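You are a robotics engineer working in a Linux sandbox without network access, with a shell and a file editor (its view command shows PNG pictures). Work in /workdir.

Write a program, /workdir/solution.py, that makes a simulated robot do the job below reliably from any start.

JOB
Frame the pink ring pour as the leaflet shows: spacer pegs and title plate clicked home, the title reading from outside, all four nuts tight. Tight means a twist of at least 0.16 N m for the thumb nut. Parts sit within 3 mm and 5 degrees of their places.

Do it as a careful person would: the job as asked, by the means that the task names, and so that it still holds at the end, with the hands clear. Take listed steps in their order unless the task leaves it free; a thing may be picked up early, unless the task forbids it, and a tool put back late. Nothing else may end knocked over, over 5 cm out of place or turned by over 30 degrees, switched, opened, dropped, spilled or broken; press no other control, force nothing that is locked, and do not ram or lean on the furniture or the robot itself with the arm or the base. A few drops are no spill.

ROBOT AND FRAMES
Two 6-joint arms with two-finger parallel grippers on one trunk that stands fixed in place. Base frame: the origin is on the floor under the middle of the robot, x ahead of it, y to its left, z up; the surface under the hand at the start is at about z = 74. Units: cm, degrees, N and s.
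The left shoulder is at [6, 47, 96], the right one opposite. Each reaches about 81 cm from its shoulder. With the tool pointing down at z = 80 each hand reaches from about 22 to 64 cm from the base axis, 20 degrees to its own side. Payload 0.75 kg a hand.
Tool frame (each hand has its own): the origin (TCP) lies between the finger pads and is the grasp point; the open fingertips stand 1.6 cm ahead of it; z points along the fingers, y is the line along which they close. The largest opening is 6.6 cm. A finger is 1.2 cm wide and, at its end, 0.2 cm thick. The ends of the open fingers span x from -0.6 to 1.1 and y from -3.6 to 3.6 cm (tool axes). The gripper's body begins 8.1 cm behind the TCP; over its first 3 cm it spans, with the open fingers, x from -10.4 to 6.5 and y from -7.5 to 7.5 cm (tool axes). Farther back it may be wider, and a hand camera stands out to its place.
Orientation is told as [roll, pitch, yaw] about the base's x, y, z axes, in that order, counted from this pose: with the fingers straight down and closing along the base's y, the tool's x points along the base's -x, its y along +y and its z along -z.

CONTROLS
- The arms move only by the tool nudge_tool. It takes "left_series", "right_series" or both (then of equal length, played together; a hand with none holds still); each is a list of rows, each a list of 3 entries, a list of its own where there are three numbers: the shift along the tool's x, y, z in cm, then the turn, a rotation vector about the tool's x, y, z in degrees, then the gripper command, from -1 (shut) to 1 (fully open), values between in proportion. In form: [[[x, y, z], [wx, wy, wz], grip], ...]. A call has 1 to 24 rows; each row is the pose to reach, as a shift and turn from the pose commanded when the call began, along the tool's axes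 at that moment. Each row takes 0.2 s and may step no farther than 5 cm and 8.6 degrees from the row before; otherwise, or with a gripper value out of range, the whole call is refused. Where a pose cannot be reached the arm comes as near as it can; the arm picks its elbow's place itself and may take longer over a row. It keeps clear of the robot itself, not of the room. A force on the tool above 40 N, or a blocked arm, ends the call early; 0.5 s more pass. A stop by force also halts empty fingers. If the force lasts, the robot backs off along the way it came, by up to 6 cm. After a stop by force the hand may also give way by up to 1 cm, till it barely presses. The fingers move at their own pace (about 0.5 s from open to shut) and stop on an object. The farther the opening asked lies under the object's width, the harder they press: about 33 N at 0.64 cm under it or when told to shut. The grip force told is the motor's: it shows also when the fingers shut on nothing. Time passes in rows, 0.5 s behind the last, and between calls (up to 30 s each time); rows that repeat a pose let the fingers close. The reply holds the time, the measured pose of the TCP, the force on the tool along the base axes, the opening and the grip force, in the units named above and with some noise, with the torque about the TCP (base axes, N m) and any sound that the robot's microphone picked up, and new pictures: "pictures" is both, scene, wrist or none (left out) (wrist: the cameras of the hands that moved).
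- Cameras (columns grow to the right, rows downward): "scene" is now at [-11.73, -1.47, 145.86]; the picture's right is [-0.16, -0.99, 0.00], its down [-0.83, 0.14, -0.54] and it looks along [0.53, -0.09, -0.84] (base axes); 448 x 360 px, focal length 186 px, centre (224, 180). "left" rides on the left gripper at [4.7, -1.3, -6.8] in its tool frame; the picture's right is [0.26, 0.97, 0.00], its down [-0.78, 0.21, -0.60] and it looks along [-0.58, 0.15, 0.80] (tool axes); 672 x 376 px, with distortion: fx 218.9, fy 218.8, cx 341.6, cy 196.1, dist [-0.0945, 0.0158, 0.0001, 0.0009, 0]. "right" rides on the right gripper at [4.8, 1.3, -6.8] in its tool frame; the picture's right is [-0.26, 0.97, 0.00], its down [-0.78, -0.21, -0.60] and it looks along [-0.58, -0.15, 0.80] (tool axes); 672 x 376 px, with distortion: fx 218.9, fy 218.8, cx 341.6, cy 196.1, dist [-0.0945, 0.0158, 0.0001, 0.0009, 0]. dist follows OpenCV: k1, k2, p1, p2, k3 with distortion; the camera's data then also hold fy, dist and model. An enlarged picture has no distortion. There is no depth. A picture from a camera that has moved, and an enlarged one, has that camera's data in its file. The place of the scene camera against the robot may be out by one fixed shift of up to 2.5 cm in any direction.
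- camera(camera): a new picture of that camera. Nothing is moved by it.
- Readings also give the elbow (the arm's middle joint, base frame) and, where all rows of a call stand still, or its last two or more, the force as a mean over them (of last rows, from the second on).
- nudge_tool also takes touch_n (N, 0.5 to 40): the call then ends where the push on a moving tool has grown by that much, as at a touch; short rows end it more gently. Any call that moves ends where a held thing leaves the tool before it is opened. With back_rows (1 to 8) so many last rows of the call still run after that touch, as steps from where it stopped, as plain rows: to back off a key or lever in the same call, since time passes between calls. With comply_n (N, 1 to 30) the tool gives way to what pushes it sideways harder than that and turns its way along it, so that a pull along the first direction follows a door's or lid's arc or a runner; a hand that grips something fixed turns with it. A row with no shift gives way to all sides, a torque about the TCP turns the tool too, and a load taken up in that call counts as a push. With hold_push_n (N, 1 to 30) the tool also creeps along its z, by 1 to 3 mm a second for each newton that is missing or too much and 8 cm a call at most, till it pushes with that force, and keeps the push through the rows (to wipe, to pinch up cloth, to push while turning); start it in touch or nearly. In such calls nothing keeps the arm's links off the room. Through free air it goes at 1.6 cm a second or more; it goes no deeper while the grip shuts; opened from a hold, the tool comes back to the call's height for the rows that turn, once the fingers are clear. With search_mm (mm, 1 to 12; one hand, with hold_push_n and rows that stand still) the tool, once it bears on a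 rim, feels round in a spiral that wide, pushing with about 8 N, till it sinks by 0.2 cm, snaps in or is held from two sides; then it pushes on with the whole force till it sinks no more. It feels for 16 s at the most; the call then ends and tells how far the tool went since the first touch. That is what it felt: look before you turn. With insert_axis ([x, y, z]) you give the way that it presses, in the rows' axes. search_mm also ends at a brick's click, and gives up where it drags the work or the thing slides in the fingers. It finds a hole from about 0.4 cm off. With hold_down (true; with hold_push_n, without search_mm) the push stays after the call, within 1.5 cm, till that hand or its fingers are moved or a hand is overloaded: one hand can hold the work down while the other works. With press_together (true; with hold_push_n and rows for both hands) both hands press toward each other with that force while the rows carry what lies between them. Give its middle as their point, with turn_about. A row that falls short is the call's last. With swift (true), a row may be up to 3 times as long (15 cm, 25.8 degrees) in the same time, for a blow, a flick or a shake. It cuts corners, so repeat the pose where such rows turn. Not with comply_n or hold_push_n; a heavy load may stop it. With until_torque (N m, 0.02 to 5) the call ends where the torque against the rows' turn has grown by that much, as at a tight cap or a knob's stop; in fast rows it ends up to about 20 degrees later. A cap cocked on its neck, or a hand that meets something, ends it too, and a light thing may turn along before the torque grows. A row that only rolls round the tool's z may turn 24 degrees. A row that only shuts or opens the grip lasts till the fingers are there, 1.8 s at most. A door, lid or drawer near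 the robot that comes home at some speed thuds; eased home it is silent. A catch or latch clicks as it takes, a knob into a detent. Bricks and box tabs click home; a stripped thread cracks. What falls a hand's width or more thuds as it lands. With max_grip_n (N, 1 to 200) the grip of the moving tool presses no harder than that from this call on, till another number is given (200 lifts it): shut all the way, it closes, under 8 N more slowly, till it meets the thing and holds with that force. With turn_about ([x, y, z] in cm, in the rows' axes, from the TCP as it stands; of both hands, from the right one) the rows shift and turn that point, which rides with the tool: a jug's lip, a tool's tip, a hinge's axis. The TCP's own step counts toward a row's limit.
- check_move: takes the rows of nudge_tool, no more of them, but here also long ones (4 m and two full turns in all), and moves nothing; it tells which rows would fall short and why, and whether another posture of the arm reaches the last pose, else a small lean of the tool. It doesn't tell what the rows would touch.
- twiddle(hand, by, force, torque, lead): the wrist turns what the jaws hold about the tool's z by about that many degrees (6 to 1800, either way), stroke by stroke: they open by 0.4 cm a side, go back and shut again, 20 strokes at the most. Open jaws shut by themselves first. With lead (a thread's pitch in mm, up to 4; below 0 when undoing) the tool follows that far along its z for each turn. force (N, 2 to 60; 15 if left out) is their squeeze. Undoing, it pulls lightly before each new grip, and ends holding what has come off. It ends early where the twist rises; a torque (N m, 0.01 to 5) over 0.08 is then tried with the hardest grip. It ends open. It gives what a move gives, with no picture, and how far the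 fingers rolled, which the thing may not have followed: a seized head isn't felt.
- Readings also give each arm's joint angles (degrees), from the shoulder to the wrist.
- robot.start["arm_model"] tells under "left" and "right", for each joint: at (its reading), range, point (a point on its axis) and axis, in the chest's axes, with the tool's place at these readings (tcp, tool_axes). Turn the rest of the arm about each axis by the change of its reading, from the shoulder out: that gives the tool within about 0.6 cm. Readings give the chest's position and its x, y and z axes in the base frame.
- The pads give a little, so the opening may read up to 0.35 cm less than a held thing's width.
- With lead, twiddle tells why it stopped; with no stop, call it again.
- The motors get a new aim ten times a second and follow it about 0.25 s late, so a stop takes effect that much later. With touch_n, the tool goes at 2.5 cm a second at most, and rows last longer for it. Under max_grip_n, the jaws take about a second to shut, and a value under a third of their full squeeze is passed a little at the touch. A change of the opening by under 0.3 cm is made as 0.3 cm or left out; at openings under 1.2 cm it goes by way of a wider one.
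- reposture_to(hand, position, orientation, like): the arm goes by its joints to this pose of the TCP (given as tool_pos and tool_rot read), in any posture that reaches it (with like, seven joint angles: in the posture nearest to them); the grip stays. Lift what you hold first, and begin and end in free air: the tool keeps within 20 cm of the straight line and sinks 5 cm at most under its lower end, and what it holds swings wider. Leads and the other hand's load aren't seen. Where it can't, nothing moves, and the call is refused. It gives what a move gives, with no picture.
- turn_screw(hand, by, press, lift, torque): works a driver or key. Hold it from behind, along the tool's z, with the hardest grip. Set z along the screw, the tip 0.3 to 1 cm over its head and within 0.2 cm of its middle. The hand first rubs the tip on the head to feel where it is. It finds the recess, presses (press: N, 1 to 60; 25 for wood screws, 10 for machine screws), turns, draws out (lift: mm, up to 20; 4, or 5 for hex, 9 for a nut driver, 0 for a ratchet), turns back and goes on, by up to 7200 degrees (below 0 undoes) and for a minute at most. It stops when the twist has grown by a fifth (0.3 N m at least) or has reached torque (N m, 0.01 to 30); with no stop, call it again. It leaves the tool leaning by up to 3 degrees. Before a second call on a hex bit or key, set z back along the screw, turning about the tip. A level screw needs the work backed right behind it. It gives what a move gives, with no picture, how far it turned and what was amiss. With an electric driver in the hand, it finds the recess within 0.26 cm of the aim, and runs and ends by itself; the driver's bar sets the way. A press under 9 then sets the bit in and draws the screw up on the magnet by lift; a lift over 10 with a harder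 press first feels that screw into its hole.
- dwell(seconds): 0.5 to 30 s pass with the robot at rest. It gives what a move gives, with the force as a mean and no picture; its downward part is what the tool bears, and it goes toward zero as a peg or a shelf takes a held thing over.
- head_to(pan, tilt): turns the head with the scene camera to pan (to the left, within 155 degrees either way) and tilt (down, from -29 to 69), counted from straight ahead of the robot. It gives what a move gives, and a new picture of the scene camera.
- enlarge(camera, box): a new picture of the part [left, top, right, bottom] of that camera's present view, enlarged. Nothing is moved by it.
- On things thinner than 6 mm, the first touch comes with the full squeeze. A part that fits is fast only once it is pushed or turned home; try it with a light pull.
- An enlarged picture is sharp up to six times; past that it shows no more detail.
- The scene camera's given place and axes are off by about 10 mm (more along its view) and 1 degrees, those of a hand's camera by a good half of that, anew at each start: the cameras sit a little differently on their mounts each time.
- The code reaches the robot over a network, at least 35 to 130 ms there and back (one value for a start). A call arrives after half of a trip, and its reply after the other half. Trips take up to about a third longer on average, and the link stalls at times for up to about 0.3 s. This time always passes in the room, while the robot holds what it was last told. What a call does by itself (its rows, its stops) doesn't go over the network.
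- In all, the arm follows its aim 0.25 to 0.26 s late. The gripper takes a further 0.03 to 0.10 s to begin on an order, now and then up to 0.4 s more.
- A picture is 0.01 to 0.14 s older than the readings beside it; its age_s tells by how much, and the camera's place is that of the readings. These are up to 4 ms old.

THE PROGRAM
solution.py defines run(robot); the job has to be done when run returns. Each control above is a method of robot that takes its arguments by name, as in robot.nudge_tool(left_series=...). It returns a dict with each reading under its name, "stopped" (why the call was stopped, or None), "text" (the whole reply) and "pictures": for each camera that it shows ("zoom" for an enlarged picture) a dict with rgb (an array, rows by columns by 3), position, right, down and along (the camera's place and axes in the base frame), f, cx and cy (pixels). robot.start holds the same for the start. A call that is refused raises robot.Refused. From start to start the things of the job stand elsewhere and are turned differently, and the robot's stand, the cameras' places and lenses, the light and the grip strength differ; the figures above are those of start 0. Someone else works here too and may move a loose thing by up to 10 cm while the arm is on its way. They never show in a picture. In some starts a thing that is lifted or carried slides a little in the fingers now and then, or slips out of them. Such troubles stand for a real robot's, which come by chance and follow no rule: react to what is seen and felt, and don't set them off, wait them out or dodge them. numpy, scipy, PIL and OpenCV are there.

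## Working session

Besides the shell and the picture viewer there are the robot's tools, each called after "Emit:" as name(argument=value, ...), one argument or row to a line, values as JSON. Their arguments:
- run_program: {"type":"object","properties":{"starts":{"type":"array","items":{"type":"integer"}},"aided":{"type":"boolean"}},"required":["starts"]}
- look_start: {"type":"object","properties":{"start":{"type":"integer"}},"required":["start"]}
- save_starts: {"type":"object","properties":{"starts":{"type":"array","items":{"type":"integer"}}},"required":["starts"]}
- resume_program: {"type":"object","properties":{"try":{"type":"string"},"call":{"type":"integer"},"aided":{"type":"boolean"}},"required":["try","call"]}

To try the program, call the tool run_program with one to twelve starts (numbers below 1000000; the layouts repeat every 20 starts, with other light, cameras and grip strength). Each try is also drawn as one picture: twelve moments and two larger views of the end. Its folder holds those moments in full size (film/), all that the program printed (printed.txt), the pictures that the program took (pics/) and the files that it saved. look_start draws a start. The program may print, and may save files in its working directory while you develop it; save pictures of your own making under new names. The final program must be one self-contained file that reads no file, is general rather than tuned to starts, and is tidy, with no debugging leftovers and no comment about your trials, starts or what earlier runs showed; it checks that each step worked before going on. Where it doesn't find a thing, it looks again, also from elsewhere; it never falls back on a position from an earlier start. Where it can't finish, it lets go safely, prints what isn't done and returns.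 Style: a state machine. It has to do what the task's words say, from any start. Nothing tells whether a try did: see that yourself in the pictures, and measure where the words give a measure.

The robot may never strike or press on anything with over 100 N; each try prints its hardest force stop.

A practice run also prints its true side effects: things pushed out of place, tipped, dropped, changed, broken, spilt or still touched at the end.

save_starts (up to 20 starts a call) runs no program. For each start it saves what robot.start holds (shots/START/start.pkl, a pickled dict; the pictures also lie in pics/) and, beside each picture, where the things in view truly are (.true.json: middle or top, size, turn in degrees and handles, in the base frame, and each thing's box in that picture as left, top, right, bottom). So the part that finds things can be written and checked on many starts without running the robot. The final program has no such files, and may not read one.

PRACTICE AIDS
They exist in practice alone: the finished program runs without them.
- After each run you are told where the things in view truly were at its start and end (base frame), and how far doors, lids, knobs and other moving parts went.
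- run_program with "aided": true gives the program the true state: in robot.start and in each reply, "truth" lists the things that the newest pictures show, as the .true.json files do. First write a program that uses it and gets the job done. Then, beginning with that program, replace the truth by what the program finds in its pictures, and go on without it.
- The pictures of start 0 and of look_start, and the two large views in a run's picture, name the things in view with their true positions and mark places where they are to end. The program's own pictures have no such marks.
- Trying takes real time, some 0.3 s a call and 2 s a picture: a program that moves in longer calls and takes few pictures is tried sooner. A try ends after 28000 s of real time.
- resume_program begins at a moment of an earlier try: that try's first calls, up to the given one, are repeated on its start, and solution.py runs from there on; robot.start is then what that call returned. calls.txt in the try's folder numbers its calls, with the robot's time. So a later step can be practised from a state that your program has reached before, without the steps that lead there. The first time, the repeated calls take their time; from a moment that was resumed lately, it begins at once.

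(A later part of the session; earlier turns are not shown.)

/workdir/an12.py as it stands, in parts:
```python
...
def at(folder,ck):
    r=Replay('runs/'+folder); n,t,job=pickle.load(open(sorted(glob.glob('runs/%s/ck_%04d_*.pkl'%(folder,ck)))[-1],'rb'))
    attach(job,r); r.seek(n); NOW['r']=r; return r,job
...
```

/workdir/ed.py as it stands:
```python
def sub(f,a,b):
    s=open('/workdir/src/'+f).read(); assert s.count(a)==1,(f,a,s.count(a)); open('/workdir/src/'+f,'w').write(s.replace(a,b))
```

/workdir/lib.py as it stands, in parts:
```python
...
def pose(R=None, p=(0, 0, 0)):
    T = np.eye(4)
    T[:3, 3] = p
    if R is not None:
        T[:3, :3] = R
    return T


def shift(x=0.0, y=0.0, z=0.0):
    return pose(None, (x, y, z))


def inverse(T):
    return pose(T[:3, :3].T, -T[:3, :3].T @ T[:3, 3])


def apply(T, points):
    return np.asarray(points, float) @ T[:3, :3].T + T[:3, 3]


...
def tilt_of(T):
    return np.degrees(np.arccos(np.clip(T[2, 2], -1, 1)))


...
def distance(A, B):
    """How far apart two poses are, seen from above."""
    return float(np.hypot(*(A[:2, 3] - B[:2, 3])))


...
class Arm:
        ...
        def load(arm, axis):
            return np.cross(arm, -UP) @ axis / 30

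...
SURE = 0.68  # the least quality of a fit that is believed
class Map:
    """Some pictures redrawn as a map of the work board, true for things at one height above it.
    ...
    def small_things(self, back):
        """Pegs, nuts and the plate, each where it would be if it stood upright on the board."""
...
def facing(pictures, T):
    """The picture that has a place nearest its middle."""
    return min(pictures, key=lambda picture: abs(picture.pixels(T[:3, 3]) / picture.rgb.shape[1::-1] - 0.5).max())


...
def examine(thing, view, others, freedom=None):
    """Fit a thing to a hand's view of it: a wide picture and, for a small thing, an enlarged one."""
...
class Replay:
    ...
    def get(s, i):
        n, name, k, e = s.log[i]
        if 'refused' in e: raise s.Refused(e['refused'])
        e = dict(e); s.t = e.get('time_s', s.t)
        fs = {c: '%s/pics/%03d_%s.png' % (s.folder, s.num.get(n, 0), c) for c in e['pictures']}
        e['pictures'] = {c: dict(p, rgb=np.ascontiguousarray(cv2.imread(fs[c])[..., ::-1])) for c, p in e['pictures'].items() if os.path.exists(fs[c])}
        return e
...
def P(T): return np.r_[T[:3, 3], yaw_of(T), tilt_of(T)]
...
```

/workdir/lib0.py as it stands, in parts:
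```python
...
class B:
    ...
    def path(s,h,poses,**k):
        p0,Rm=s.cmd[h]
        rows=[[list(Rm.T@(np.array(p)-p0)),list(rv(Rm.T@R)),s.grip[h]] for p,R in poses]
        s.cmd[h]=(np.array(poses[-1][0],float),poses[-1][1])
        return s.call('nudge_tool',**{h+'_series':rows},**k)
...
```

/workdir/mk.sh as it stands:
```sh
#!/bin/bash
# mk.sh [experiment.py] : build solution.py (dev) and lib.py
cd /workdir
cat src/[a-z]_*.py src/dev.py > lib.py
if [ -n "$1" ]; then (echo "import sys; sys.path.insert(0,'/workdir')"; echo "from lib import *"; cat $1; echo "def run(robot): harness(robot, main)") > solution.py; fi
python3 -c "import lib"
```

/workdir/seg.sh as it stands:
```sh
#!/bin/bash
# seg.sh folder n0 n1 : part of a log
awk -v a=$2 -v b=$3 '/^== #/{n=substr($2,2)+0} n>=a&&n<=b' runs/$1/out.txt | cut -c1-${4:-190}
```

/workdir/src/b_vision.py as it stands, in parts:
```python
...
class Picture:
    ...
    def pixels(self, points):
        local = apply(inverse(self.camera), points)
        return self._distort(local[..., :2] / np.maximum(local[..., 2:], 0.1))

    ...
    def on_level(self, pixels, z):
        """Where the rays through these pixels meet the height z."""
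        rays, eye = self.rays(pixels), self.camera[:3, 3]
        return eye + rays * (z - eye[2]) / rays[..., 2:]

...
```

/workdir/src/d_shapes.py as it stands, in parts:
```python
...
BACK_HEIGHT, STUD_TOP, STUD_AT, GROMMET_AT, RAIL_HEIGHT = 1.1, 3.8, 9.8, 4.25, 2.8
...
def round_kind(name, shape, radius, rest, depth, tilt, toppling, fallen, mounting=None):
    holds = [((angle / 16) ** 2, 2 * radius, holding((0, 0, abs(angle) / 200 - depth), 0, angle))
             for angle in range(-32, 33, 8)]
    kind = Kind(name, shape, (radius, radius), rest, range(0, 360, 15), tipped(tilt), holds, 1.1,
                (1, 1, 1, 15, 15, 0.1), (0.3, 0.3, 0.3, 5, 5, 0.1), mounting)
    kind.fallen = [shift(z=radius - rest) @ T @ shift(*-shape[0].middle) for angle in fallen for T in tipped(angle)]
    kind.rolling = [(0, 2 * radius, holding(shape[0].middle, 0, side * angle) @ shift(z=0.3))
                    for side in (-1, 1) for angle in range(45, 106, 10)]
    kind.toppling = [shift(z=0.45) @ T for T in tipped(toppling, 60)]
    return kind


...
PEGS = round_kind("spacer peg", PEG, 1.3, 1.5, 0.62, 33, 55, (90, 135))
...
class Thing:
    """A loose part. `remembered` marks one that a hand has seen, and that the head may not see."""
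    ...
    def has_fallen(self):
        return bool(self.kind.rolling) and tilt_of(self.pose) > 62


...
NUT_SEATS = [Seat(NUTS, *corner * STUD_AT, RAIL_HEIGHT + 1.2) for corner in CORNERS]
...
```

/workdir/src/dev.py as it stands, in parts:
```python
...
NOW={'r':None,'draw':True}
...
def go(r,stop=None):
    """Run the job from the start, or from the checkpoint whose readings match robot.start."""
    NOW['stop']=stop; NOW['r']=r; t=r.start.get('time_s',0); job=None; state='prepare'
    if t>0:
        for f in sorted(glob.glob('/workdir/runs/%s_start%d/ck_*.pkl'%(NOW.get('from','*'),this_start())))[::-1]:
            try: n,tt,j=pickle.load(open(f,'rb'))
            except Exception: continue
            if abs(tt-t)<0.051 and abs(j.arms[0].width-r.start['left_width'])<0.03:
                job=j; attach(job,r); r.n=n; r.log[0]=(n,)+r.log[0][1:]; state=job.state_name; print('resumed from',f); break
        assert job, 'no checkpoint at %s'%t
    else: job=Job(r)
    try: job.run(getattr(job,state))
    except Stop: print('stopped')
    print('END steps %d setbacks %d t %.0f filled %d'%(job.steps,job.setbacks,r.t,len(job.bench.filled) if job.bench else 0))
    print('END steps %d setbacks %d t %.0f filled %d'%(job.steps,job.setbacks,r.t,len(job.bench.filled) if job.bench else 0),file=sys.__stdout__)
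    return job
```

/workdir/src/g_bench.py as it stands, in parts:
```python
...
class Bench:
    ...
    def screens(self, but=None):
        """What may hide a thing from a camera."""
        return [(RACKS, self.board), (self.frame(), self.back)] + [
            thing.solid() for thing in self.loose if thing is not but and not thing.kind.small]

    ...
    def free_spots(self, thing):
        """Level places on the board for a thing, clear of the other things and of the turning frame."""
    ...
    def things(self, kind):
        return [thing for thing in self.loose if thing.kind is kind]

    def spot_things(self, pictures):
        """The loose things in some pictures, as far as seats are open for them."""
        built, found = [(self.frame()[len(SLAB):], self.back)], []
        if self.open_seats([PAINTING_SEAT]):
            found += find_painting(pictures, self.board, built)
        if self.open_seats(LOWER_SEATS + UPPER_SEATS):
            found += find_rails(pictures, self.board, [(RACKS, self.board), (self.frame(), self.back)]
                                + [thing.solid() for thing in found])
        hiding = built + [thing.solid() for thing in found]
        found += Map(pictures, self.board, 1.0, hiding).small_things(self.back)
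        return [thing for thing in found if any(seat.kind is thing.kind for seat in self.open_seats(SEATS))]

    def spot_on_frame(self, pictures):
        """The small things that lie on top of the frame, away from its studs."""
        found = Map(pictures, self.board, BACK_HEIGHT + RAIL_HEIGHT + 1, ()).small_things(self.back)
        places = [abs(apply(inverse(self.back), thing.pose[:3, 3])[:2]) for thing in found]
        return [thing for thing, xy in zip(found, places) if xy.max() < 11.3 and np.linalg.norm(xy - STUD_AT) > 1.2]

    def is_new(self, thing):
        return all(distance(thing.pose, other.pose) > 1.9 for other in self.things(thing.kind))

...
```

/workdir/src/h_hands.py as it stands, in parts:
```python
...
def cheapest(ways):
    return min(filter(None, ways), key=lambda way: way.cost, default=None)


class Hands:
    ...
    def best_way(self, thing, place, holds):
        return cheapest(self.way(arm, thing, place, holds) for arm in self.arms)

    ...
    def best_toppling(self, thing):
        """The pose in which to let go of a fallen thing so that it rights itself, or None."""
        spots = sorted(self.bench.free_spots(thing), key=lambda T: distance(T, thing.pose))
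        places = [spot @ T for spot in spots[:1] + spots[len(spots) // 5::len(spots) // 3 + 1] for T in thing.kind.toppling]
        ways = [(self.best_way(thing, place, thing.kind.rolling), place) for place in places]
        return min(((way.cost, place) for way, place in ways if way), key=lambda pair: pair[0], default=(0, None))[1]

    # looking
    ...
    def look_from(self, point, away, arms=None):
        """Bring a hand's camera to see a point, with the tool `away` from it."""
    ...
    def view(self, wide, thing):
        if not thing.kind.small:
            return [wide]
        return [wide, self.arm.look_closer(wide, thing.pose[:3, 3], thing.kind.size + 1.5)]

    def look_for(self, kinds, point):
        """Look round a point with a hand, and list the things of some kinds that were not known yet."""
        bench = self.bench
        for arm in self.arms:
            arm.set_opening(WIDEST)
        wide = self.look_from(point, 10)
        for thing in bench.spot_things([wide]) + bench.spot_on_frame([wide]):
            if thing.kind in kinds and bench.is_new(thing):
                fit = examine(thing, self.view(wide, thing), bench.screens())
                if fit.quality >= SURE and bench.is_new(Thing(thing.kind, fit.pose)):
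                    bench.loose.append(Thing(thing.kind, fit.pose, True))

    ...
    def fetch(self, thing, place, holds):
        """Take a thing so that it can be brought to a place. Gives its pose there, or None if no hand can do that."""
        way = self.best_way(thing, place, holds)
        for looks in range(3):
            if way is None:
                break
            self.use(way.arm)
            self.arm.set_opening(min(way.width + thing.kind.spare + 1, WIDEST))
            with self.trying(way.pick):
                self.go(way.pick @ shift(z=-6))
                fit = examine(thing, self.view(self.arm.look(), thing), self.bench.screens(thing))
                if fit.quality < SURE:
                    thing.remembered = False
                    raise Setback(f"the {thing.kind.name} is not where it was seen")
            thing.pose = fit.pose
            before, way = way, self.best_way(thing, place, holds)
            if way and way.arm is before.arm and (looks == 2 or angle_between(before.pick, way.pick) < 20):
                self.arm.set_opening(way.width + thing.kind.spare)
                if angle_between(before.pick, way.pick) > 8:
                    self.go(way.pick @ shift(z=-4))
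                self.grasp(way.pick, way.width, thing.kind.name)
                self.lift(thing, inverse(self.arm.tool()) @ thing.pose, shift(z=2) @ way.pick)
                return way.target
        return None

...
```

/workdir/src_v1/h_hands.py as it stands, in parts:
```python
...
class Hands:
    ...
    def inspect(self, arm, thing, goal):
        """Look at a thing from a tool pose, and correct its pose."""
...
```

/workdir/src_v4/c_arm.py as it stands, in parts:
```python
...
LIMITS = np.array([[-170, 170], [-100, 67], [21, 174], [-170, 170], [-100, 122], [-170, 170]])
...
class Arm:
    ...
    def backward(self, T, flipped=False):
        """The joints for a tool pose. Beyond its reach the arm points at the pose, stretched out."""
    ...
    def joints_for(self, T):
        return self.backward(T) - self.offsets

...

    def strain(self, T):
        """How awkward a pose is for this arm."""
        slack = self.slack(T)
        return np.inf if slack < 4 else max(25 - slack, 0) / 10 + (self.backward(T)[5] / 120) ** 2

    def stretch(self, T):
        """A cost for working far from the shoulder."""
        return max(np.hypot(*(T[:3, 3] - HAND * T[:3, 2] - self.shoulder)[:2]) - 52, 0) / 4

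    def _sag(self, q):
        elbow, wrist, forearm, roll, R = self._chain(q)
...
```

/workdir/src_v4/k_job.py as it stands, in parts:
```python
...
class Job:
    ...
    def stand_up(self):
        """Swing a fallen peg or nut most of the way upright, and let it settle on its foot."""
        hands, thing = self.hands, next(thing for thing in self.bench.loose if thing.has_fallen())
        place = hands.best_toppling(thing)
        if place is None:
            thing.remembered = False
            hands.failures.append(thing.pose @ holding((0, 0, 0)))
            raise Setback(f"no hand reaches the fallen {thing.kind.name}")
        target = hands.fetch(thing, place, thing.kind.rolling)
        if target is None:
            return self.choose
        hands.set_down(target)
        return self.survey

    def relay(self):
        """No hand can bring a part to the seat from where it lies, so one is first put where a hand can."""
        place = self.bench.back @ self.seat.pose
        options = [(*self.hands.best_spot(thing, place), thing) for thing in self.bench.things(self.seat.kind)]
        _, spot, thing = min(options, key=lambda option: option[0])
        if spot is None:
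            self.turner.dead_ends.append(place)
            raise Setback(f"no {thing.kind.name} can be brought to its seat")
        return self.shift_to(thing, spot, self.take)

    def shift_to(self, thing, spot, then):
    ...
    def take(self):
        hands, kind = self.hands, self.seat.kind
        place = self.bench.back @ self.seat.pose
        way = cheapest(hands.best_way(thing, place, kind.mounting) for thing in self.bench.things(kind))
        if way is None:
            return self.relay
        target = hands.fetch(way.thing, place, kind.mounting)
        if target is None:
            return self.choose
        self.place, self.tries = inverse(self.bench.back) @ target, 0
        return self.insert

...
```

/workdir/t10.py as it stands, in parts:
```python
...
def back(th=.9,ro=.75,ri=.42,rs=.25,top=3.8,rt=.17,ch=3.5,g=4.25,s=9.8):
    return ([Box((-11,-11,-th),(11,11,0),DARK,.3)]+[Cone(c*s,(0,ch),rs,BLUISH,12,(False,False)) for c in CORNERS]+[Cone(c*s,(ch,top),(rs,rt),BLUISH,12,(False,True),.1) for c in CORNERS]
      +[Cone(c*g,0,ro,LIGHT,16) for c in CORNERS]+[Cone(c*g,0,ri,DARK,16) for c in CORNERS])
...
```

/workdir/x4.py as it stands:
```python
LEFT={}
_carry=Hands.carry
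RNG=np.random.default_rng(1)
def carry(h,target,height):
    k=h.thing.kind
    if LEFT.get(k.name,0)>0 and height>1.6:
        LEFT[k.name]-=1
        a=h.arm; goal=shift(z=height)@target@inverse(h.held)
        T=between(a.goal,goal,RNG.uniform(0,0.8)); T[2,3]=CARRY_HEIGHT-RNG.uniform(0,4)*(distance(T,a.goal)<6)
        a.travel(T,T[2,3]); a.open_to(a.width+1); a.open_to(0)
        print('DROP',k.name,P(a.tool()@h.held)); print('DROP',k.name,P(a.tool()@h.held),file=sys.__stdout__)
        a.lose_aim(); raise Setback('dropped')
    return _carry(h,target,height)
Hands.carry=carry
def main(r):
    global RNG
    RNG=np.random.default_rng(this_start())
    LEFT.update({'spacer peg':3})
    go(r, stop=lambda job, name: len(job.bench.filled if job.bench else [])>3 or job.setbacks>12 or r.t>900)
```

```bash
cd /workdir && ./seg.sh 041_start6 132 186 330 | grep -v "watch\|survey"; cat > an30.py <<'E'
from an12 import *
r=Replay('runs/041_start6')
for n,name,k,e in r.log:
    if 128<=n<=137 or 143<=n<=147:
        if 'right_tool_pos' in e: print(n,name,[ (a,len(v)) for a,v in k.items() if 'series' in a],e['right_tool_pos'],e['right_tool_rot'],e['right_joint angles'],e['left_joint angles'])
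E
python3 an30.py
```

```text
== #132 216s choose
== #132 216s stand_up
    #134 231s nudge_tool: right hand out of reach, approached as far as the arm can: row 9 (row 9: joint 6 at its end (1 is at the shoulder); short by 2.1 cm and 1.0 degrees)
stand_up: the right arm was stopped: out of reach
== #134 231s recover
== #140 237s choose
  plan 0.6s back [51.32 -8.02 75.87 -0.04  0.  ] seat 3 stay True
== #140 237s take
  examine spacer peg #143 q 0.79 [ 38.69 -27.13  75.75 179.03 135.11] (was [ 39.06 -27.    76.27  -0.01   0.  ]) 4.1s
== #143 244s choose
== #143 244s stand_up
    #145 259s nudge_tool: right hand out of reach, approached as far as the arm can: row 9 (row 9: joint 6 at its end (1 is at the shoulder); short by 2.1 cm and 1.0 degrees)
stand_up: the right arm was stopped: out of reach
== #145 259s recover
== #151 264s choose
  plan 0.6s back [51.32 -8.02 75.87 -0.04  0.  ] seat 3 stay True
== #151 264s take
  examine spacer peg #154 q 0.84 [ 38.66 -27.15  75.77 179.21 135.07] (was [ 39.05 -26.99  76.27  -0.02   0.  ]) 4.4s
== #154 271s choose
== #154 271s stand_up
  examine spacer peg #157 q 0.86 [ 38.66 -27.09  75.72 179.19 135.2 ] (was [ 38.66 -27.15  75.77 179.21 135.07]) 1.8s
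  grasp right #169 tip [ 39.43 -27.52  75.6 ] miss [ 0.07 -0.17  0.38] rot [-0.75  0.37 -0.77] F [-2.8  1.7  8.1] w 2.43
  held #174 True [  -0.38   -0.06    1.1  -101.09  -15.06  132.59] w 2.43
    bring #175 h 1.01 -> 0.97 F [-3.3  1.3  2.6]
  lineup 0.26 #178 tip [ 36.88 -39.84  76.28] miss [0.   0.03 0.07] rot [-0.06  0.46  0.09] F [-2.8  1.4  3.2] w 2.43
    bring #179 h -0.30 -> -0.08 F [-3.5  2.5  6. ]
== #186 325s choose
  plan 0.6s back [51.32 -8.01 75.87 -0.02  0.  ] seat 3 stay True
== #186 325s take
  examine spacer peg #189 q 0.96 [ 35.65 -40.45  76.2    6.58  33.02] (was [ 36.06 -40.6   76.27  -0.01   0.  ]) 0.3s
  examine spacer peg #192 q 0.99 [ 35.66 -40.42  76.19  10.92  33.23] (was [ 35.65 -40.45  76.2    6.58  33.02]) 0.3s
  grasp right #202 tip [ 35.97 -40.81  75.65] miss [ 0.07 -0.08  0.05] rot [-0.27  0.29 -0.15] F [-2.4 -2.2  2.4] w 2.43
130 nudge_tool [('right_series', 15)] [39.41, -26.66, 83.0] [-1.2, 1.4, 79.0] [32.3, 20.4, 0.0, 109.1, -2.4, 50.7, -45.3] [-0.7, -30.6, 0.0, 126.2, 1.1, 84.2, -11.2]
133 nudge_tool [('right_series', 24)] [41.25, -30.97, 88.15] [-17.2, -47.5, 23.9] [38.2, 4.1, 0.0, 140.5, -104.8, 28.5, 117.6] [-0.7, -30.6, 0.0, 126.2, 1.1, 84.2, -11.2]
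134 nudge_tool [('right_series', 13)] [34.12, -28.14, 85.43] [18.8, -42.0, -3.9] [41.4, 0.2, 0.0, 151.9, -139.9, 20.3, 174.5] [-0.7, -30.6, 0.0, 126.2, 1.1, 84.2, -11.2]
135 reposture_to [] [34.04, -28.07, 85.36] [18.6, -42.0, -3.2] [41.4, 0.3, 0.0, 151.9, -140.9, 20.2, 175.0] [-0.7, -30.6, 0.0, 126.2, 1.1, 84.2, -11.2]
136 nudge_tool [('right_series', 22)] [26.0, -47.58, 101.98] [-2.5, 0.1, 13.0] [0.8, -30.3, 0.0, 126.0, -2.5, 84.0, -12.0] [-0.7, -30.6, 0.0, 126.2, 1.1, 84.2, -11.2]
144 nudge_tool [('right_series', 24)] [41.12, -30.93, 88.07] [-17.4, -47.1, 24.1] [38.4, 4.1, 0.0, 140.5, -104.0, 28.5, 116.8] [-0.7, -30.6, 0.0, 126.2, 1.2, 84.2, -11.2]
145 nudge_tool [('right_series', 13)] [34.11, -28.28, 85.46] [18.6, -42.5, -3.4] [41.2, 0.1, 0.0, 152.2, -141.1, 20.8, 175.0] [-0.7, -30.6, 0.0, 126.2, 1.2, 84.2, -11.2]
146 reposture_to [] [34.09, -28.16, 85.44] [18.2, -42.6, -2.4] [41.3, 0.1, 0.0, 152.2, -141.8, 20.6, 175.0] [-0.7, -30.6, 0.0, 126.2, 1.2, 84.2, -11.2]
147 nudge_tool [('right_series', 22)] [26.09, -47.66, 102.01] [-2.6, 0.1, 12.8] [0.6, -30.2, 0.0, 125.8, -2.6, 84.0, -12.0] [-0.7, -30.6, 0.0, 126.2, 1.1, 84.2, -11.2]
```

```bash
cd /workdir && cat > an31.py <<'E'
from an12 import *
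for f in sorted(glob.glob('runs/03[4-6]_start*'))+sorted(glob.glob('runs/02*_start*'))+sorted(glob.glob('runs/03[0-3]_start*')):
    if not os.path.exists(f+'/log.pkl') or not os.path.exists(f+'/out.txt'): continue
    log=pickle.load(open(f+'/log.pkl','rb')); txt=open(f+'/out.txt').read().split('\n')
    for i,(n,name,k,e) in enumerate(log):
        if 'left the tool' in (e.get('stopped') or ''):
            h='left' if 'left hand' in e['stopped'] else 'right'
            w=[x[3][h+'_width'] for x in log[:i] if h+'_width' in x[3]][-1]
            j=[a for a,l in enumerate(txt) if l.startswith('    #%d '%n)]
            st=[l for l in txt[:j[0]] if l.startswith('==')][-1] if j else ''
            print(f[5:],n,'t',e['time_s'],'w',w,'->',e[h+'_width'],'z',e[h+'_tool_pos'][2],st)
E
python3 an31.py
```

```text
034_start0 1273 t 2055.2 w 1.88 -> 0.0 z 80.66 == #1261 2030s fasten
034_start0 1299 t 2091.9 w 1.75 -> 0.0 z 80.66 == #1291 2079s insert
034_start6 917 t 1534.5 w 1.74 -> 0.0 z 81.08 == #902 1513s insert
034_start8 313 t 474.7 w 2.3 -> 0.0 z 79.88 == #304 460s take
034_start8 756 t 1185.4 w 1.75 -> 0.0 z 81.21 == #747 1171s insert
035_start22 591 t 930.1 w 1.76 -> 0.0 z 77.98 == #579 912s take
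035_start25 589 t 939.8 w 1.77 -> 0.0 z 80.63 == #536 823s fasten
035_start26 310 t 484.6 w 2.38 -> 0.0 z 85.5 == #309 483s insert
035_start26 473 t 702.9 w 2.34 -> 0.0 z 85.34 == #472 701s insert
035_start26 601 t 882.2 w 2.42 -> 0.0 z 80.76 == #600 881s insert
035_start30 649 t 1062.9 w 1.75 -> 0.0 z 80.74 == #592 936s fasten
035_start30 760 t 1260.6 w 1.88 -> 0.0 z 80.78 == #704 1132s fasten
036_start42 577 t 948.2 w 1.86 -> 0.0 z 83.02 == #576 945s insert
031_start8 526 t 775.1 w 1.79 -> 0.0 z 81.03 == #473 683s on
```

```bash
cd /workdir && python3 - <<'E'
from ed import sub
sub('c_arm.py','''    def strain(self, T):
        """How awkward a pose is for this arm."""
        slack = self.slack(T)
        return np.inf if slack < 4 else max(25 - slack, 0) / 10 + (self.backward(T)[5] / 120) ** 2
''','''    def strain(self, T):
        """How awkward it is for this arm to come to a pose from a little way back."""
        slack = self.slack(T)
        if slack < 4:
            return np.inf
        q = self.joints_for(T @ shift(z=-6))
        if (q < LIMITS[:, 0]).any() or (q > LIMITS[:, 1]).any():
            return np.inf
        return max(25 - slack, 0) / 10 + (self.backward(T)[5] / 120) ** 2
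''')
sub('h_hands.py','''        """The pose in which to let go of a fallen thing so that it rights itself, or None."""
        spots = sorted(self.bench.free_spots(thing), key=lambda T: distance(T, thing.pose))
        places = [spot @ T for spot in spots[:1] + spots[len(spots) // 5::len(spots) // 3 + 1] for T in thing.kind.toppling]
        ways = [(self.best_way(thing, place, thing.kind.rolling), place) for place in places]
        return min(((way.cost, place) for way, place in ways if way), key=lambda pair: pair[0], default=(0, None))[1]
''','''        """The way to where a fallen thing rights itself or, failing that, to where it can be righted from."""
        kind, spots = thing.kind, sorted(self.bench.free_spots(thing), key=lambda T: distance(T, thing.pose))
        spots = spots[:1] + spots[len(spots) // 12:len(spots) // 2:len(spots) // 7 + 1]
        lying = [shift(z=0.3) @ T for T in kind.fallen[::3] if abs(tilt_of(T) - tilt_of(thing.pose)) < 23]

        def toppling(thing, spots):
            return cheapest(self.best_way(thing, spot @ T, kind.rolling) for spot in spots for T in kind.toppling)

        return toppling(thing, spots) or cheapest(self.best_way(thing, spot @ T, kind.rolling) for spot in spots
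                                                  for T in lying if toppling(Thing(kind, spot @ T), [spot]))
''')
sub('h_hands.py','''    def look_for(self, kinds, point):''','''    def inspect(self, thing):
        """Take a close look at a thing, and keep in mind how it lies."""
        wide = self.look_from(thing.pose[:3, 3], 8)
        fit = examine(thing, self.view(wide, thing), self.bench.screens(thing))
        thing.pose, thing.remembered = fit.pose if fit.quality >= SURE else thing.pose, fit.quality >= SURE

    def look_for(self, kinds, point):''')
sub('h_hands.py','''            before, way = way, self.best_way(thing, place, holds)
''','''            before, way = way, self.best_way(thing, place, holds)
            thing.remembered = way is None
''')
sub('d_shapes.py','for angle in range(45, 106, 10)]','for angle in range(45, 136, 10)]')
sub('k_job.py','''        place = hands.best_toppling(thing)
        if place is None:
''','''        way = hands.best_toppling(thing)
        if way is None:
''')
sub('k_job.py','hands.fetch(thing, place, thing.kind.rolling)','hands.fetch(thing, way.target, thing.kind.rolling)')
sub('k_job.py','''        if spot is None:
            self.turner.dead_ends.append(place)
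''','''        if spot is None:
            self.turner.dead_ends.append(place)
            for thing in self.bench.things(self.seat.kind):
                self.hands.inspect(thing)
''')
sub('k_job.py','''        way = cheapest(hands.best_way(thing, place, kind.mounting) for thing in self.bench.things(kind))
''','''        ways = [hands.best_way(thing, place, kind.mounting) for thing in self.bench.things(kind)]
        way = cheapest(way for way in ways if way and self.bench.is_over_frame(way.thing)) or cheapest(ways)
''')
sub('g_bench.py','''        found += Map(pictures, self.board, 1.0, hiding).small_things(self.back)
''','''        for thing in Map(pictures, self.board, 1.0, hiding).small_things(self.back):
            if self.is_over_frame(thing):
                picture = facing(pictures, thing.pose)
                thing.pose[:3, 3] = picture.on_level(picture.pixels(thing.pose[:3, 3]), thing.pose[2, 3] + BACK_HEIGHT)
            found.append(thing)
''')
sub('g_bench.py','''    def is_new(self, thing):''','''    def is_over_frame(self, thing):
        return abs(apply(inverse(self.back), thing.pose[:3, 3])[:2]).max() < 11

    def is_new(self, thing):''')
sub('g_bench.py','''        places = [abs(apply(inverse(self.back), thing.pose[:3, 3])[:2]) for thing in found]
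        return [thing for thing, xy in zip(found, places) if xy.max() < 11.3 and np.linalg.norm(xy - STUD_AT) > 1.2]
''','''        return [thing for thing in found if self.is_over_frame(thing)
                and all(distance(thing.pose, self.back @ seat.pose) > 1.2 for seat in NUT_SEATS)]
''')
E
./mk.sh; cat > an32.py <<'E'
from an12 import *
for f,ck in (('041_start8',264),('041_start8',98),('041_start0',127),('041_start6',132)):
    r,job=at(f,ck); h,b=job.hands,job.bench
    for k in (PEGS,): pass
    thing=next(t for t in b.loose if t.has_fallen()); t=time.process_time()
    w=h.best_toppling(thing); print(f,P(thing.pose),None if w is None else (w.cost,w.arm.name,P(w.target),tilt_of(w.pick)),time.process_time()-t)
E
python3 an32.py
```

```text
041_start8 [ 42.01  20.94  75.57  -7.78 135.1 ] None 21.922058134999997
041_start8 [  30.46   23.24   75.55 -116.29  135.06] (np.float64(2.0295601780724866), 'left', array([  30.72,   27.35,   76.49, -145.31,   55.  ]), np.float64(157.1915742677783)) 3.667053468999999
041_start0 [ 33.21  -6.57  75.45 179.75 134.91] (np.float64(2.5194878520418307), 'right', array([ 35.06, -31.35,  76.4 ,  94.35,  55.  ]), np.float64(146.64047208989953)) 4.955413354000001
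041_start6 [ 38.7  -27.13  75.77 179.08 135.02] (np.float64(5.07645275388601), 'right', array([ 34.86, -26.49,  76.72, 165.17,  55.  ]), np.float64(159.7174607653839)) 5.510021032000001
```

Emit:
run_program(
  starts=[0,2,7],
)

```text
start 0: the program ran to its end; ended at 462 s after 307 calls; force stops 0; side effects: none; picture: runs/042_start0/film.png
truly, at the start (base frame, cm): frame back middle [46.8, -11.0, 77.0], turned -90.0 degrees; pink ring pour middle [49.8, 12.5, 77.9], turned -90.0 degrees; drilled rail middle [48.8, -49.9, 75.9], turned 172.0 degrees; plain rail middle [48.7, -27.0, 76.0], turned 180.0 degrees; plain rail middle [48.7, -32.6, 76.0], turned 180.0 degrees; plain rail middle [48.7, -43.8, 76.0], turned 180.0 degrees; spacer peg middle [37.8, 23.2, 75.9], turned 96.0 degrees; spacer peg middle [31.6, 27.6, 75.3], turned -103.0 degrees; spacer peg middle [30.9, 5.4, 75.9], turned -122.0 degrees; spacer peg middle [31.8, 0.9, 75.9], turned -92.0 degrees; thumb nut middle [28.8, -32.0, 75.2], turned 134.0 degrees; thumb nut middle [28.9, -25.2, 75.2], turned 63.0 degrees; thumb nut middle [34.0, -49.7, 74.9], turned -66.0 degrees; thumb nut middle [30.2, -49.6, 75.0], turned -162.0 degrees; title plate middle [31.0, -18.4, 75.1], turned 66.0 degrees; framing work board middle [45.0, -11.0, 75.5], turned -90.0 degrees
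truly, at the end (base frame, cm): frame back middle [46.8, -11.0, 77.0], turned -90.0 degrees; pink ring pour middle [49.7, 12.5, 77.9], turned -90.0 degrees; drilled rail middle [48.8, -49.9, 75.9], turned 172.0 degrees; plain rail middle [48.7, -27.0, 76.0], turned -180.0 degrees; plain rail middle [48.7, -32.6, 76.0], turned -180.0 degrees; plain rail middle [48.7, -43.8, 76.0], turned -180.0 degrees; spacer peg middle [51.0, -15.2, 76.3], turned 113.0 degrees; spacer peg middle [51.1, -6.7, 76.4], turned -167.0 degrees; spacer peg middle [42.5, -6.8, 76.3], turned 157.0 degrees; spacer peg middle [42.5, -15.3, 76.3], turned -37.0 degrees; title plate middle [31.0, -18.4, 75.1], turned 66.0 degrees; framing work board middle [45.0, -11.0, 75.5], turned -90.0 degrees; leaflet middle [77.1, -12.2, 87.3], turned -95.0 degrees
DROP spacer peg [37.31 -7.85 84.45 -0.34  0.3 ]
DROP spacer peg [37.5  -8.   84.6  -0.24  0.38]
DROP spacer peg [ 40.77 -12.94  81.15  18.92   0.49]
END steps 41 setbacks 4 t 462 filled 4

start 2: the program ran to its end; ended at 463 s after 290 calls; force stops 0; side effects: none; picture: runs/042_start2/film.png
truly, at the start (base frame, cm): frame back middle [46.8, -6.0, 77.0], turned -90.0 degrees; pink ring pour middle [49.7, 17.5, 77.9], turned -90.0 degrees; drilled rail middle [48.8, -33.2, 76.0], turned -180.0 degrees; plain rail middle [48.8, -22.0, 76.0], turned -180.0 degrees; plain rail middle [48.8, -27.6, 76.0], turned -180.0 degrees; plain rail middle [48.8, -38.8, 76.0], turned -180.0 degrees; spacer peg middle [30.8, 6.7, 75.9], turned -129.0 degrees; spacer peg middle [42.0, 32.3, 75.3], turned 30.0 degrees; spacer peg middle [30.8, 16.7, 75.9], turned 145.0 degrees; spacer peg middle [34.4, 21.7, 75.8], turned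 -53.0 degrees; thumb nut middle [30.0, -20.0, 75.2], turned 71.0 degrees; thumb nut middle [46.1, -45.3, 74.6], turned -128.0 degrees; thumb nut middle [31.7, -13.2, 75.2], turned -54.0 degrees; thumb nut middle [31.0, -45.3, 74.6], turned 6.0 degrees; title plate middle [30.6, -1.7, 75.1], turned -98.0 degrees; framing work board middle [45.0, -6.0, 75.5], turned -90.0 degrees
truly, at the end (base frame, cm): frame back middle [46.9, -6.1, 77.0], turned -90.0 degrees; pink ring pour middle [49.7, 17.5, 77.9], turned -90.0 degrees; drilled rail middle [48.8, -33.2, 76.0], turned -180.0 degrees; plain rail middle [48.8, -22.0, 76.0], turned -180.0 degrees; plain rail middle [48.8, -27.6, 76.0], turned -180.0 degrees; plain rail middle [48.8, -38.8, 76.0], turned -180.0 degrees; spacer peg middle [42.7, -10.3, 76.4], turned 135.0 degrees; spacer peg middle [51.2, -1.9, 76.4], turned 76.0 degrees; spacer peg middle [42.7, -1.8, 76.3], turned 86.0 degrees; spacer peg middle [51.1, -10.3, 76.3], turned -108.0 degrees; title plate middle [30.5, -1.7, 75.1], turned -99.0 degrees; framing work board middle [45.0, -6.0, 75.5], turned -90.0 degrees; leaflet middle [76.3, -1.0, 87.3], turned -87.0 degrees
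DROP spacer peg [33.22  2.9  83.39 -3.45  0.66]
DROP spacer peg [39.52 -6.01 84.35 -0.6   0.11]
DROP spacer peg [40.89 -8.23 81.58  6.61  0.22]
END steps 40 setbacks 3 t 462 filled 4

start 7: the program ran to its end; ended at 423 s after 280 calls; force stops 0; side effects: none; picture: runs/042_start7/film.png
truly, at the start (base frame, cm): frame back middle [46.8, -6.0, 77.0], turned -90.0 degrees; pink ring pour middle [49.8, 17.5, 77.9], turned -90.0 degrees; drilled rail middle [48.7, -33.2, 76.0], turned 180.0 degrees; plain rail middle [48.7, -22.0, 76.0], turned 180.0 degrees; plain rail middle [48.7, -27.6, 76.0], turned 180.0 degrees; plain rail middle [48.7, -38.8, 76.0], turned 180.0 degrees; spacer peg middle [37.0, 32.6, 75.3], turned 84.0 degrees; spacer peg middle [29.6, 21.4, 75.9], turned -159.0 degrees; spacer peg middle [30.3, 0.4, 75.9], turned -15.0 degrees; spacer peg middle [32.2, 10.7, 75.9], turned 14.0 degrees; thumb nut middle [32.3, -12.6, 75.2], turned 80.0 degrees; thumb nut middle [32.2, -37.8, 75.2], turned -38.0 degrees; thumb nut middle [41.1, -45.0, 74.9], turned 106.0 degrees; thumb nut middle [30.1, -42.4, 75.2], turned 100.0 degrees; title plate middle [32.0, -28.9, 75.1], turned -153.0 degrees; framing work board middle [45.0, -6.0, 75.5], turned -90.0 degrees
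truly, at the end (base frame, cm): frame back middle [46.7, -5.8, 77.0], turned -90.0 degrees; pink ring pour middle [49.8, 17.5, 77.9], turned -90.0 degrees; drilled rail middle [48.8, -33.2, 76.0], turned -180.0 degrees; plain rail middle [48.8, -22.0, 76.0], turned -180.0 degrees; plain rail middle [48.8, -27.6, 76.0], turned -180.0 degrees; plain rail middle [48.8, -38.8, 76.0], turned -180.0 degrees; spacer peg middle [50.9, -1.6, 76.3], turned 145.0 degrees; spacer peg middle [42.5, -1.6, 76.3], turned 112.0 degrees; spacer peg middle [42.4, -10.0, 76.3], turned -158.0 degrees; thumb nut middle [32.3, -12.6, 75.2], turned 80.0 degrees; thumb nut middle [32.2, -37.8, 75.2], turned -38.0 degrees; thumb nut middle [41.1, -45.0, 74.9], turned 107.0 degrees; thumb nut middle [30.1, -42.4, 75.2], turned 100.0 degrees; title plate middle [32.0, -28.9, 75.1], turned -153.0 degrees; framing work board middle [45.0, -6.0, 75.5], turned -90.0 degrees; leaflet middle [73.4, -11.0, 87.3], turned -88.0 degrees
DROP spacer peg [36.37 -5.3  84.56 -0.35  0.37]
DROP spacer peg [ 37.76 -14.37  84.39 -10.96  12.48]
DROP spacer peg [ 38.64 -13.51  81.04  -0.49   0.12]
END steps 38 setbacks 3 t 423 filled 4
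```

```bash
cd /workdir; cat > sm.sh <<'E'
#!/bin/bash
# sm.sh folder : short story of a run
grep "^== .*\(take\|stand_up\|search\|relay\|make_room\)\|examine\|^[a-z_]*: \|DROP\|measured" runs/$1/out.txt | sed 's/(was.*//; s/  examine [a-z]* [a-z]* / /; s/  measured #[0-9]* [a-z]* [a-z]* /M/; s/^== #[0-9]* [0-9]*s //; s/  */ /g' | cut -c1-100 | tr '\n' '|' | cut -c1-${2:-2500}; echo
E
chmod +x sm.sh
```

```text
(no output)
```

```bash
cd /workdir && sed -e "s/LEFT.update({'spacer peg':3})/LEFT.update({'thumb nut':5}); NOW['from']='036'/" -e "s/stop=lambda.*/stop=lambda job, name: job.setbacks>14 or (LEFT['thumb nut']==0 and name=='fasten') or r.t>r.start['time_s']+900)/" -e "s/RNG.uniform(0,0.8)/RNG.uniform(0,1.0)/" x4.py > x5.py && ./mk.sh x5.py && tail -6 x5.py
```

```text
Hands.carry=carry
def main(r):
    global RNG
    RNG=np.random.default_rng(this_start())
    LEFT.update({'thumb nut':5}); NOW['from']='036'
    go(r, stop=lambda job, name: job.setbacks>14 or (LEFT['thumb nut']==0 and name=='fasten') or r.t>r.start['time_s']+900)
```

Emit:
resume_program(
  try="036_start33",
  call=470,
)

```text
start 33: the program ran to its end; ended at 717 s after 0 calls; force stops 0; side effects: none; picture: runs/043_start33/film.png
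truly, at the start (base frame, cm): frame back middle [46.8, -11.0, 77.0], turned -90.0 degrees; pink ring pour middle [49.8, 12.5, 77.9], turned -90.0 degrees; drilled rail middle [43.8, -37.0, 76.0], turned -180.0 degrees; plain rail middle [48.7, -27.0, 76.0], turned -180.0 degrees; plain rail middle [48.7, -32.6, 76.0], turned -180.0 degrees; plain rail middle [48.7, -43.8, 76.0], turned -180.0 degrees; spacer peg middle [44.8, 24.4, 75.9], turned 30.0 degrees; spacer peg middle [32.7, 28.2, 75.3], turned -152.0 degrees; spacer peg middle [30.6, 11.8, 75.9], turned -145.0 degrees; spacer peg middle [29.9, 17.1, 75.9], turned -178.0 degrees; thumb nut middle [30.9, -24.0, 75.2], turned 10.0 degrees; thumb nut middle [34.7, -47.7, 75.2], turned 175.0 degrees; thumb nut middle [29.3, -14.5, 75.2], turned -48.0 degrees; thumb nut middle [29.3, -39.8, 75.2], turned 180.0 degrees; title plate middle [31.0, 0.5, 75.1], turned 71.0 degrees; framing work board middle [45.0, -11.0, 75.5], turned -90.0 degrees
truly, at the end (base frame, cm): frame back middle [48.0, -9.4, 77.0], turned 92.0 degrees; pink ring pour middle [48.0, -9.4, 77.4], turned 92.0 degrees; drilled rail middle [57.9, -9.1, 77.1], turned 92.0 degrees; plain rail middle [38.1, -9.7, 77.1], turned 92.0 degrees; plain rail middle [48.3, -19.3, 77.1], turned -178.0 degrees; plain rail middle [47.8, 0.4, 77.1], turned -178.0 degrees; spacer peg middle [52.4, -13.6, 76.3], turned -116.0 degrees; spacer peg middle [43.9, -13.8, 76.4], turned -76.0 degrees; spacer peg middle [52.1, -5.1, 76.3], turned 66.0 degrees; spacer peg middle [43.6, -5.3, 76.3], turned -32.0 degrees; thumb nut middle [30.9, -24.0, 75.2], turned 10.0 degrees; thumb nut middle [29.3, -14.5, 75.2], turned -48.0 degrees; title plate middle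 [31.0, 0.5, 75.1], turned 71.0 degrees; framing work board middle [45.0, -11.0, 75.5], turned -90.0 degrees; leaflet middle [76.7, -7.2, 87.3], turned -82.0 degrees
CRASH fasten') or r.t>r.start['time_s']+900)
    ~~^^^^^^^^^^^^^^^^^^^^^^^^^^^^^^^^^^^^^^^^^^^^^^^^^^^^^^^^^^^^^^^^^^^^^^^^^^^^^^^^^^^^^^^^^^^^^^^^^^^^^^^^^^^^^^^^^^^^^
  File "/workdir/lib.py", line 2512, in go
    assert job, 'no checkpoint at %s'%t
           ^^^
AssertionError: no checkpoint at 716.5
```

```bash
cd /workdir && ./sm.sh 043_start33 4000
```

```text
(no output)
```

```bash
cd /workdir && python3 - <<'E'
from lib import *
for f in sorted(glob.glob('runs/036_start33/ck_04[67]*')):
    n,t,j=pickle.load(open(f,'rb')); print(f,n,t,j.arms[0].width)
log=pickle.load(open('runs/036_start33/log.pkl','rb'))
for n,name,k,e in log[466:473]: print(n,name,e.get('time_s'),e.get('left_width'))
E
sed -n 466,473p runs/036_start33/calls.txt | cut -c1-100
```

```text
runs/036_start33/ck_0468_verify.pkl 468 716.4 6.58
runs/036_start33/ck_0470_choose.pkl 470 716.4 6.58
runs/036_start33/ck_0470_take.pkl 470 716.4 6.58
runs/036_start33/ck_0479_insert.pkl 479 729.1 6.58
466 nudge_tool 713.1 6.58
467 nudge_tool 714.2 6.58
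468 nudge_tool 716.4 6.58
469 camera None None
470 enlarge None None
471 nudge_tool 721.1 6.58
472 camera None None
466 713.1 s nudge_tool
467 714.2 s nudge_tool
468 716.4 s nudge_tool
469 716.5 s camera
470 716.5 s enlarge
471 721.1 s nudge_tool
472 721.1 s camera
473 721.2 s enlarge
```

```bash
cd /workdir && python3 - <<'E'
from ed import sub
sub('dev.py',"if abs(tt-t)<0.051 and abs(j.arms[0].width-r.start['left_width'])<0.03:","if n==NOW.get('ck') or (not NOW.get('ck') and abs(tt-t)<0.051 and abs(j.arms[0].width-r.start['left_width'])<0.03):")
E
sed -i "s/NOW\['from'\]='036'/NOW['from']='036'; NOW['ck']=470/" x5.py && ./mk.sh x5.py
```

```text
(no output)
```

Emit:
resume_program(
  try="036_start33",
  call=470,
)

```text
start 33: the program ran to its end; ended at 934 s after 156 calls; force stops 0; side effects: none; picture: runs/044_start33/film.png
truly, at the start (base frame, cm): frame back middle [46.8, -11.0, 77.0], turned -90.0 degrees; pink ring pour middle [49.8, 12.5, 77.9], turned -90.0 degrees; drilled rail middle [43.8, -37.0, 76.0], turned -180.0 degrees; plain rail middle [48.7, -27.0, 76.0], turned -180.0 degrees; plain rail middle [48.7, -32.6, 76.0], turned -180.0 degrees; plain rail middle [48.7, -43.8, 76.0], turned -180.0 degrees; spacer peg middle [44.8, 24.4, 75.9], turned 30.0 degrees; spacer peg middle [32.7, 28.2, 75.3], turned -152.0 degrees; spacer peg middle [30.6, 11.8, 75.9], turned -145.0 degrees; spacer peg middle [29.9, 17.1, 75.9], turned -178.0 degrees; thumb nut middle [30.9, -24.0, 75.2], turned 10.0 degrees; thumb nut middle [34.7, -47.7, 75.2], turned 175.0 degrees; thumb nut middle [29.3, -14.5, 75.2], turned -48.0 degrees; thumb nut middle [29.3, -39.8, 75.2], turned 180.0 degrees; title plate middle [31.0,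 0.5, 75.1], turned 71.0 degrees; framing work board middle [45.0, -11.0, 75.5], turned -90.0 degrees
truly, at the end (base frame, cm): frame back middle [48.0, -9.4, 77.0], turned 92.0 degrees; pink ring pour middle [48.0, -9.4, 77.4], turned 92.0 degrees; drilled rail middle [57.8, -9.1, 77.1], turned 92.0 degrees; plain rail middle [38.1, -9.8, 77.1], turned 92.0 degrees; plain rail middle [48.3, -19.3, 77.1], turned -178.0 degrees; plain rail middle [47.8, 0.4, 77.1], turned -178.0 degrees; thumb nut middle [38.5, -19.5, 79.6], turned 25.0 degrees; thumb nut middle [34.7, -47.7, 75.2], turned 175.0 degrees; thumb nut middle [35.8, -19.4, 75.2], turned 130.0 degrees; thumb nut middle [29.3, -39.8, 75.2], turned 180.0 degrees; title plate middle [31.0, 0.5, 75.1], turned 71.0 degrees; framing work board middle [45.0, -11.0, 75.5], turned -90.0 degrees; leaflet middle [76.7, -7.2, 87.3], turned -82.0 degrees
DROP thumb nut [ 33.03 -16.52  82.31  13.68   0.69]
DROP thumb nut [ 37.69 -19.42  83.44  28.57   0.14]
DROP thumb nut [ 35.39 -19.41  83.17  18.33   0.66]
DROP thumb nut [ 36.55 -20.63  84.64  46.24   0.7 ]
DROP thumb nut [ 34.19 -20.86  82.74   9.53   1.3 ]
END steps 84 setbacks 7 t 934 filled 9
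```

```bash
cd /workdir && ./sm.sh 044_start33 4000
```

```text
take| #473 q 0.93 [ 28.93 -14.59 75.85 -0.26 1.26] |DROP thumb nut [ 33.03 -16.52 82.31 13.68 0.69]|insert: dropped|take| #495 q 0.92 [ 33.14 -16.88 75.85 -0.44 1.69] |DROP thumb nut [ 37.69 -19.42 83.44 28.57 0.14]|insert: dropped| #509 q 0.85 [ 37.36 -17.69 80.84 -177.94 79.1 ] |M[ 0.62 -1.98 1.03 0.55 79.43] fast False| #513 q 0.89 [ 39.77 -19.14 81.35 -176.27 72.92] |M[-1.81 -0.4 1.47 2.49 73.23] fast False|stand_up| #516 q 0.98 [ 38.69 -19.94 81.42 -158.31 81.28] | #519 q 0.89 [ 38.07 -20.49 81.21 -93.16 87.5 ] | #522 q 0.91 [ 38.56 -20.49 80.85 -86.99 83.16] |stand_up: the fingers missed the thumb nut|take| #541 q 0.96 [ 31.58 -19.03 75.9 -0.26 1.44] | #544 q 0.96 [ 31.6 -19.01 75.87 -0.26 1.65] |DROP thumb nut [ 35.39 -19.41 83.17 18.33 0.66]|insert: dropped|take| #562 q 0.95 [ 30.54 -24.07 75.9 -0.41 1.39] |DROP thumb nut [ 36.55 -20.63 84.64 46.24 0.7 ]|insert: dropped|take| #580 q 0.97 [ 33.13 -21.04 75.88 -0.39 1.72] |DROP thumb nut [ 34.19 -20.86 82.74 9.53 1.3 ]|insert: dropped|take| #603 q 0.93 [ 31.37 -25.98 75.89 -0.29 1.52] | #626 q 0.92 [ 38.03 -19.58 80.38 -178.33 1.07] |M[-0.06 -0.08 0.63 0. 1.03] fast False|
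```

```bash
cd /workdir && sed -e "s/T\[2,3\]=CARRY_HEIGHT.*/T[2,3]=CARRY_HEIGHT; T[:2,3]=h.bench.back[:2,3]+RNG.uniform((-6,-6),(1,3))/" -e "s/'thumb nut':5/'thumb nut':2/" x5.py > x6.py && ./mk.sh x6.py
```

```text
(no output)
```

Emit:
resume_program(
  try="036_start33",
  call=470,
)

```text
start 33: the program ran to its end; ended at 851 s after 94 calls; force stops 0; side effects: none; picture: runs/045_start33/film.png
truly, at the start (base frame, cm): frame back middle [46.8, -11.0, 77.0], turned -90.0 degrees; pink ring pour middle [49.8, 12.5, 77.9], turned -90.0 degrees; drilled rail middle [43.8, -37.0, 76.0], turned -180.0 degrees; plain rail middle [48.7, -27.0, 76.0], turned -180.0 degrees; plain rail middle [48.7, -32.6, 76.0], turned -180.0 degrees; plain rail middle [48.7, -43.8, 76.0], turned -180.0 degrees; spacer peg middle [44.8, 24.4, 75.9], turned 30.0 degrees; spacer peg middle [32.7, 28.2, 75.3], turned -152.0 degrees; spacer peg middle [30.6, 11.8, 75.9], turned -145.0 degrees; spacer peg middle [29.9, 17.1, 75.9], turned -178.0 degrees; thumb nut middle [30.9, -24.0, 75.2], turned 10.0 degrees; thumb nut middle [34.7, -47.7, 75.2], turned 175.0 degrees; thumb nut middle [29.3, -14.5, 75.2], turned -48.0 degrees; thumb nut middle [29.3, -39.8, 75.2], turned 180.0 degrees; title plate middle [31.0, 0.5, 75.1], turned 71.0 degrees; framing work board middle [45.0, -11.0, 75.5], turned -90.0 degrees
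truly, at the end (base frame, cm): frame back middle [48.0, -9.4, 77.0], turned 92.0 degrees; pink ring pour middle [48.0, -9.4, 77.4], turned 92.0 degrees; drilled rail middle [57.9, -9.1, 77.1], turned 92.0 degrees; plain rail middle [38.1, -9.7, 77.1], turned 91.0 degrees; plain rail middle [48.3, -19.2, 77.1], turned -178.0 degrees; plain rail middle [47.8, 0.4, 77.1], turned -178.0 degrees; thumb nut middle [38.5, -19.5, 79.7], turned -111.0 degrees; thumb nut middle [34.7, -47.7, 75.2], turned 175.0 degrees; thumb nut middle [46.1, -12.5, 78.9], turned -28.0 degrees; thumb nut middle [29.3, -39.8, 75.2], turned 180.0 degrees; title plate middle [31.0, 0.5, 75.1], turned 71.0 degrees; framing work board middle [45.0, -11.0, 75.5], turned -90.0 degrees; leaflet middle [76.7, -7.2, 87.3], turned -82.0 degrees
DROP thumb nut [45.81 -7.35 84.62 13.76  0.77]
DROP thumb nut [ 45.58 -12.63  84.71   7.55   0.81]
END steps 66 setbacks 3 t 850 filled 9
```

```bash
cd /workdir && ./sm.sh 045_start33 4000
```

```text
take| #473 q 0.95 [ 28.93 -14.59 75.86 -0.04 1.21] |DROP thumb nut [45.81 -7.35 84.62 13.76 0.77]|insert: dropped|search| #514 q 0.95 [45.68 -6.92 79.76 -0.66 0.07] |take| #518 q 0.97 [45.64 -6.99 79.69 -0.65 0.59] |DROP thumb nut [ 45.58 -12.63 84.71 7.55 0.81]|insert: dropped|take| #537 q 0.97 [ 30.55 -24.09 75.88 -0.43 1.27] | #564 q 0.91 [ 38.05 -19.54 80.38 -178.44 1.96] |M[-0.07 -0.08 0.64 0.01 1.93] fast False|
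```

```bash
cd /workdir && grep "^==" runs/036_start33/out.txt | tail -14 | tr '\n' ' '; n=$(grep "^==.* take" runs/036_start33/out.txt | tail -1 | sed 's/== #//; s/ .*//'); echo $n; sed -e "s/'thumb nut':5/'title plate':4/; s/NOW\['ck'\]=470/NOW['ck']=$n/; s/ or (LEFT\['thumb nut'\]==0 and name=='fasten')//; s/setbacks>14/setbacks>9/" x5.py > x7.py; ./mk.sh x7.py; tail -3 x7.py
```

```text
== #855 1354s insert == #867 1378s verify == #870 1378s fasten == #927 1504s verify == #931 1507s choose == #931 1507s take == #941 1523s insert == #964 1559s verify == #967 1559s fasten == #978 1577s verify == #982 1579s choose == #982 1579s turn_frame == #1003 1604s turn_frame == #1023 1633s choose 931
    RNG=np.random.default_rng(this_start())
    LEFT.update({'title plate':4}); NOW['from']='036'; NOW['ck']=931
    go(r, stop=lambda job, name: job.setbacks>9 or r.t>r.start['time_s']+900)
```

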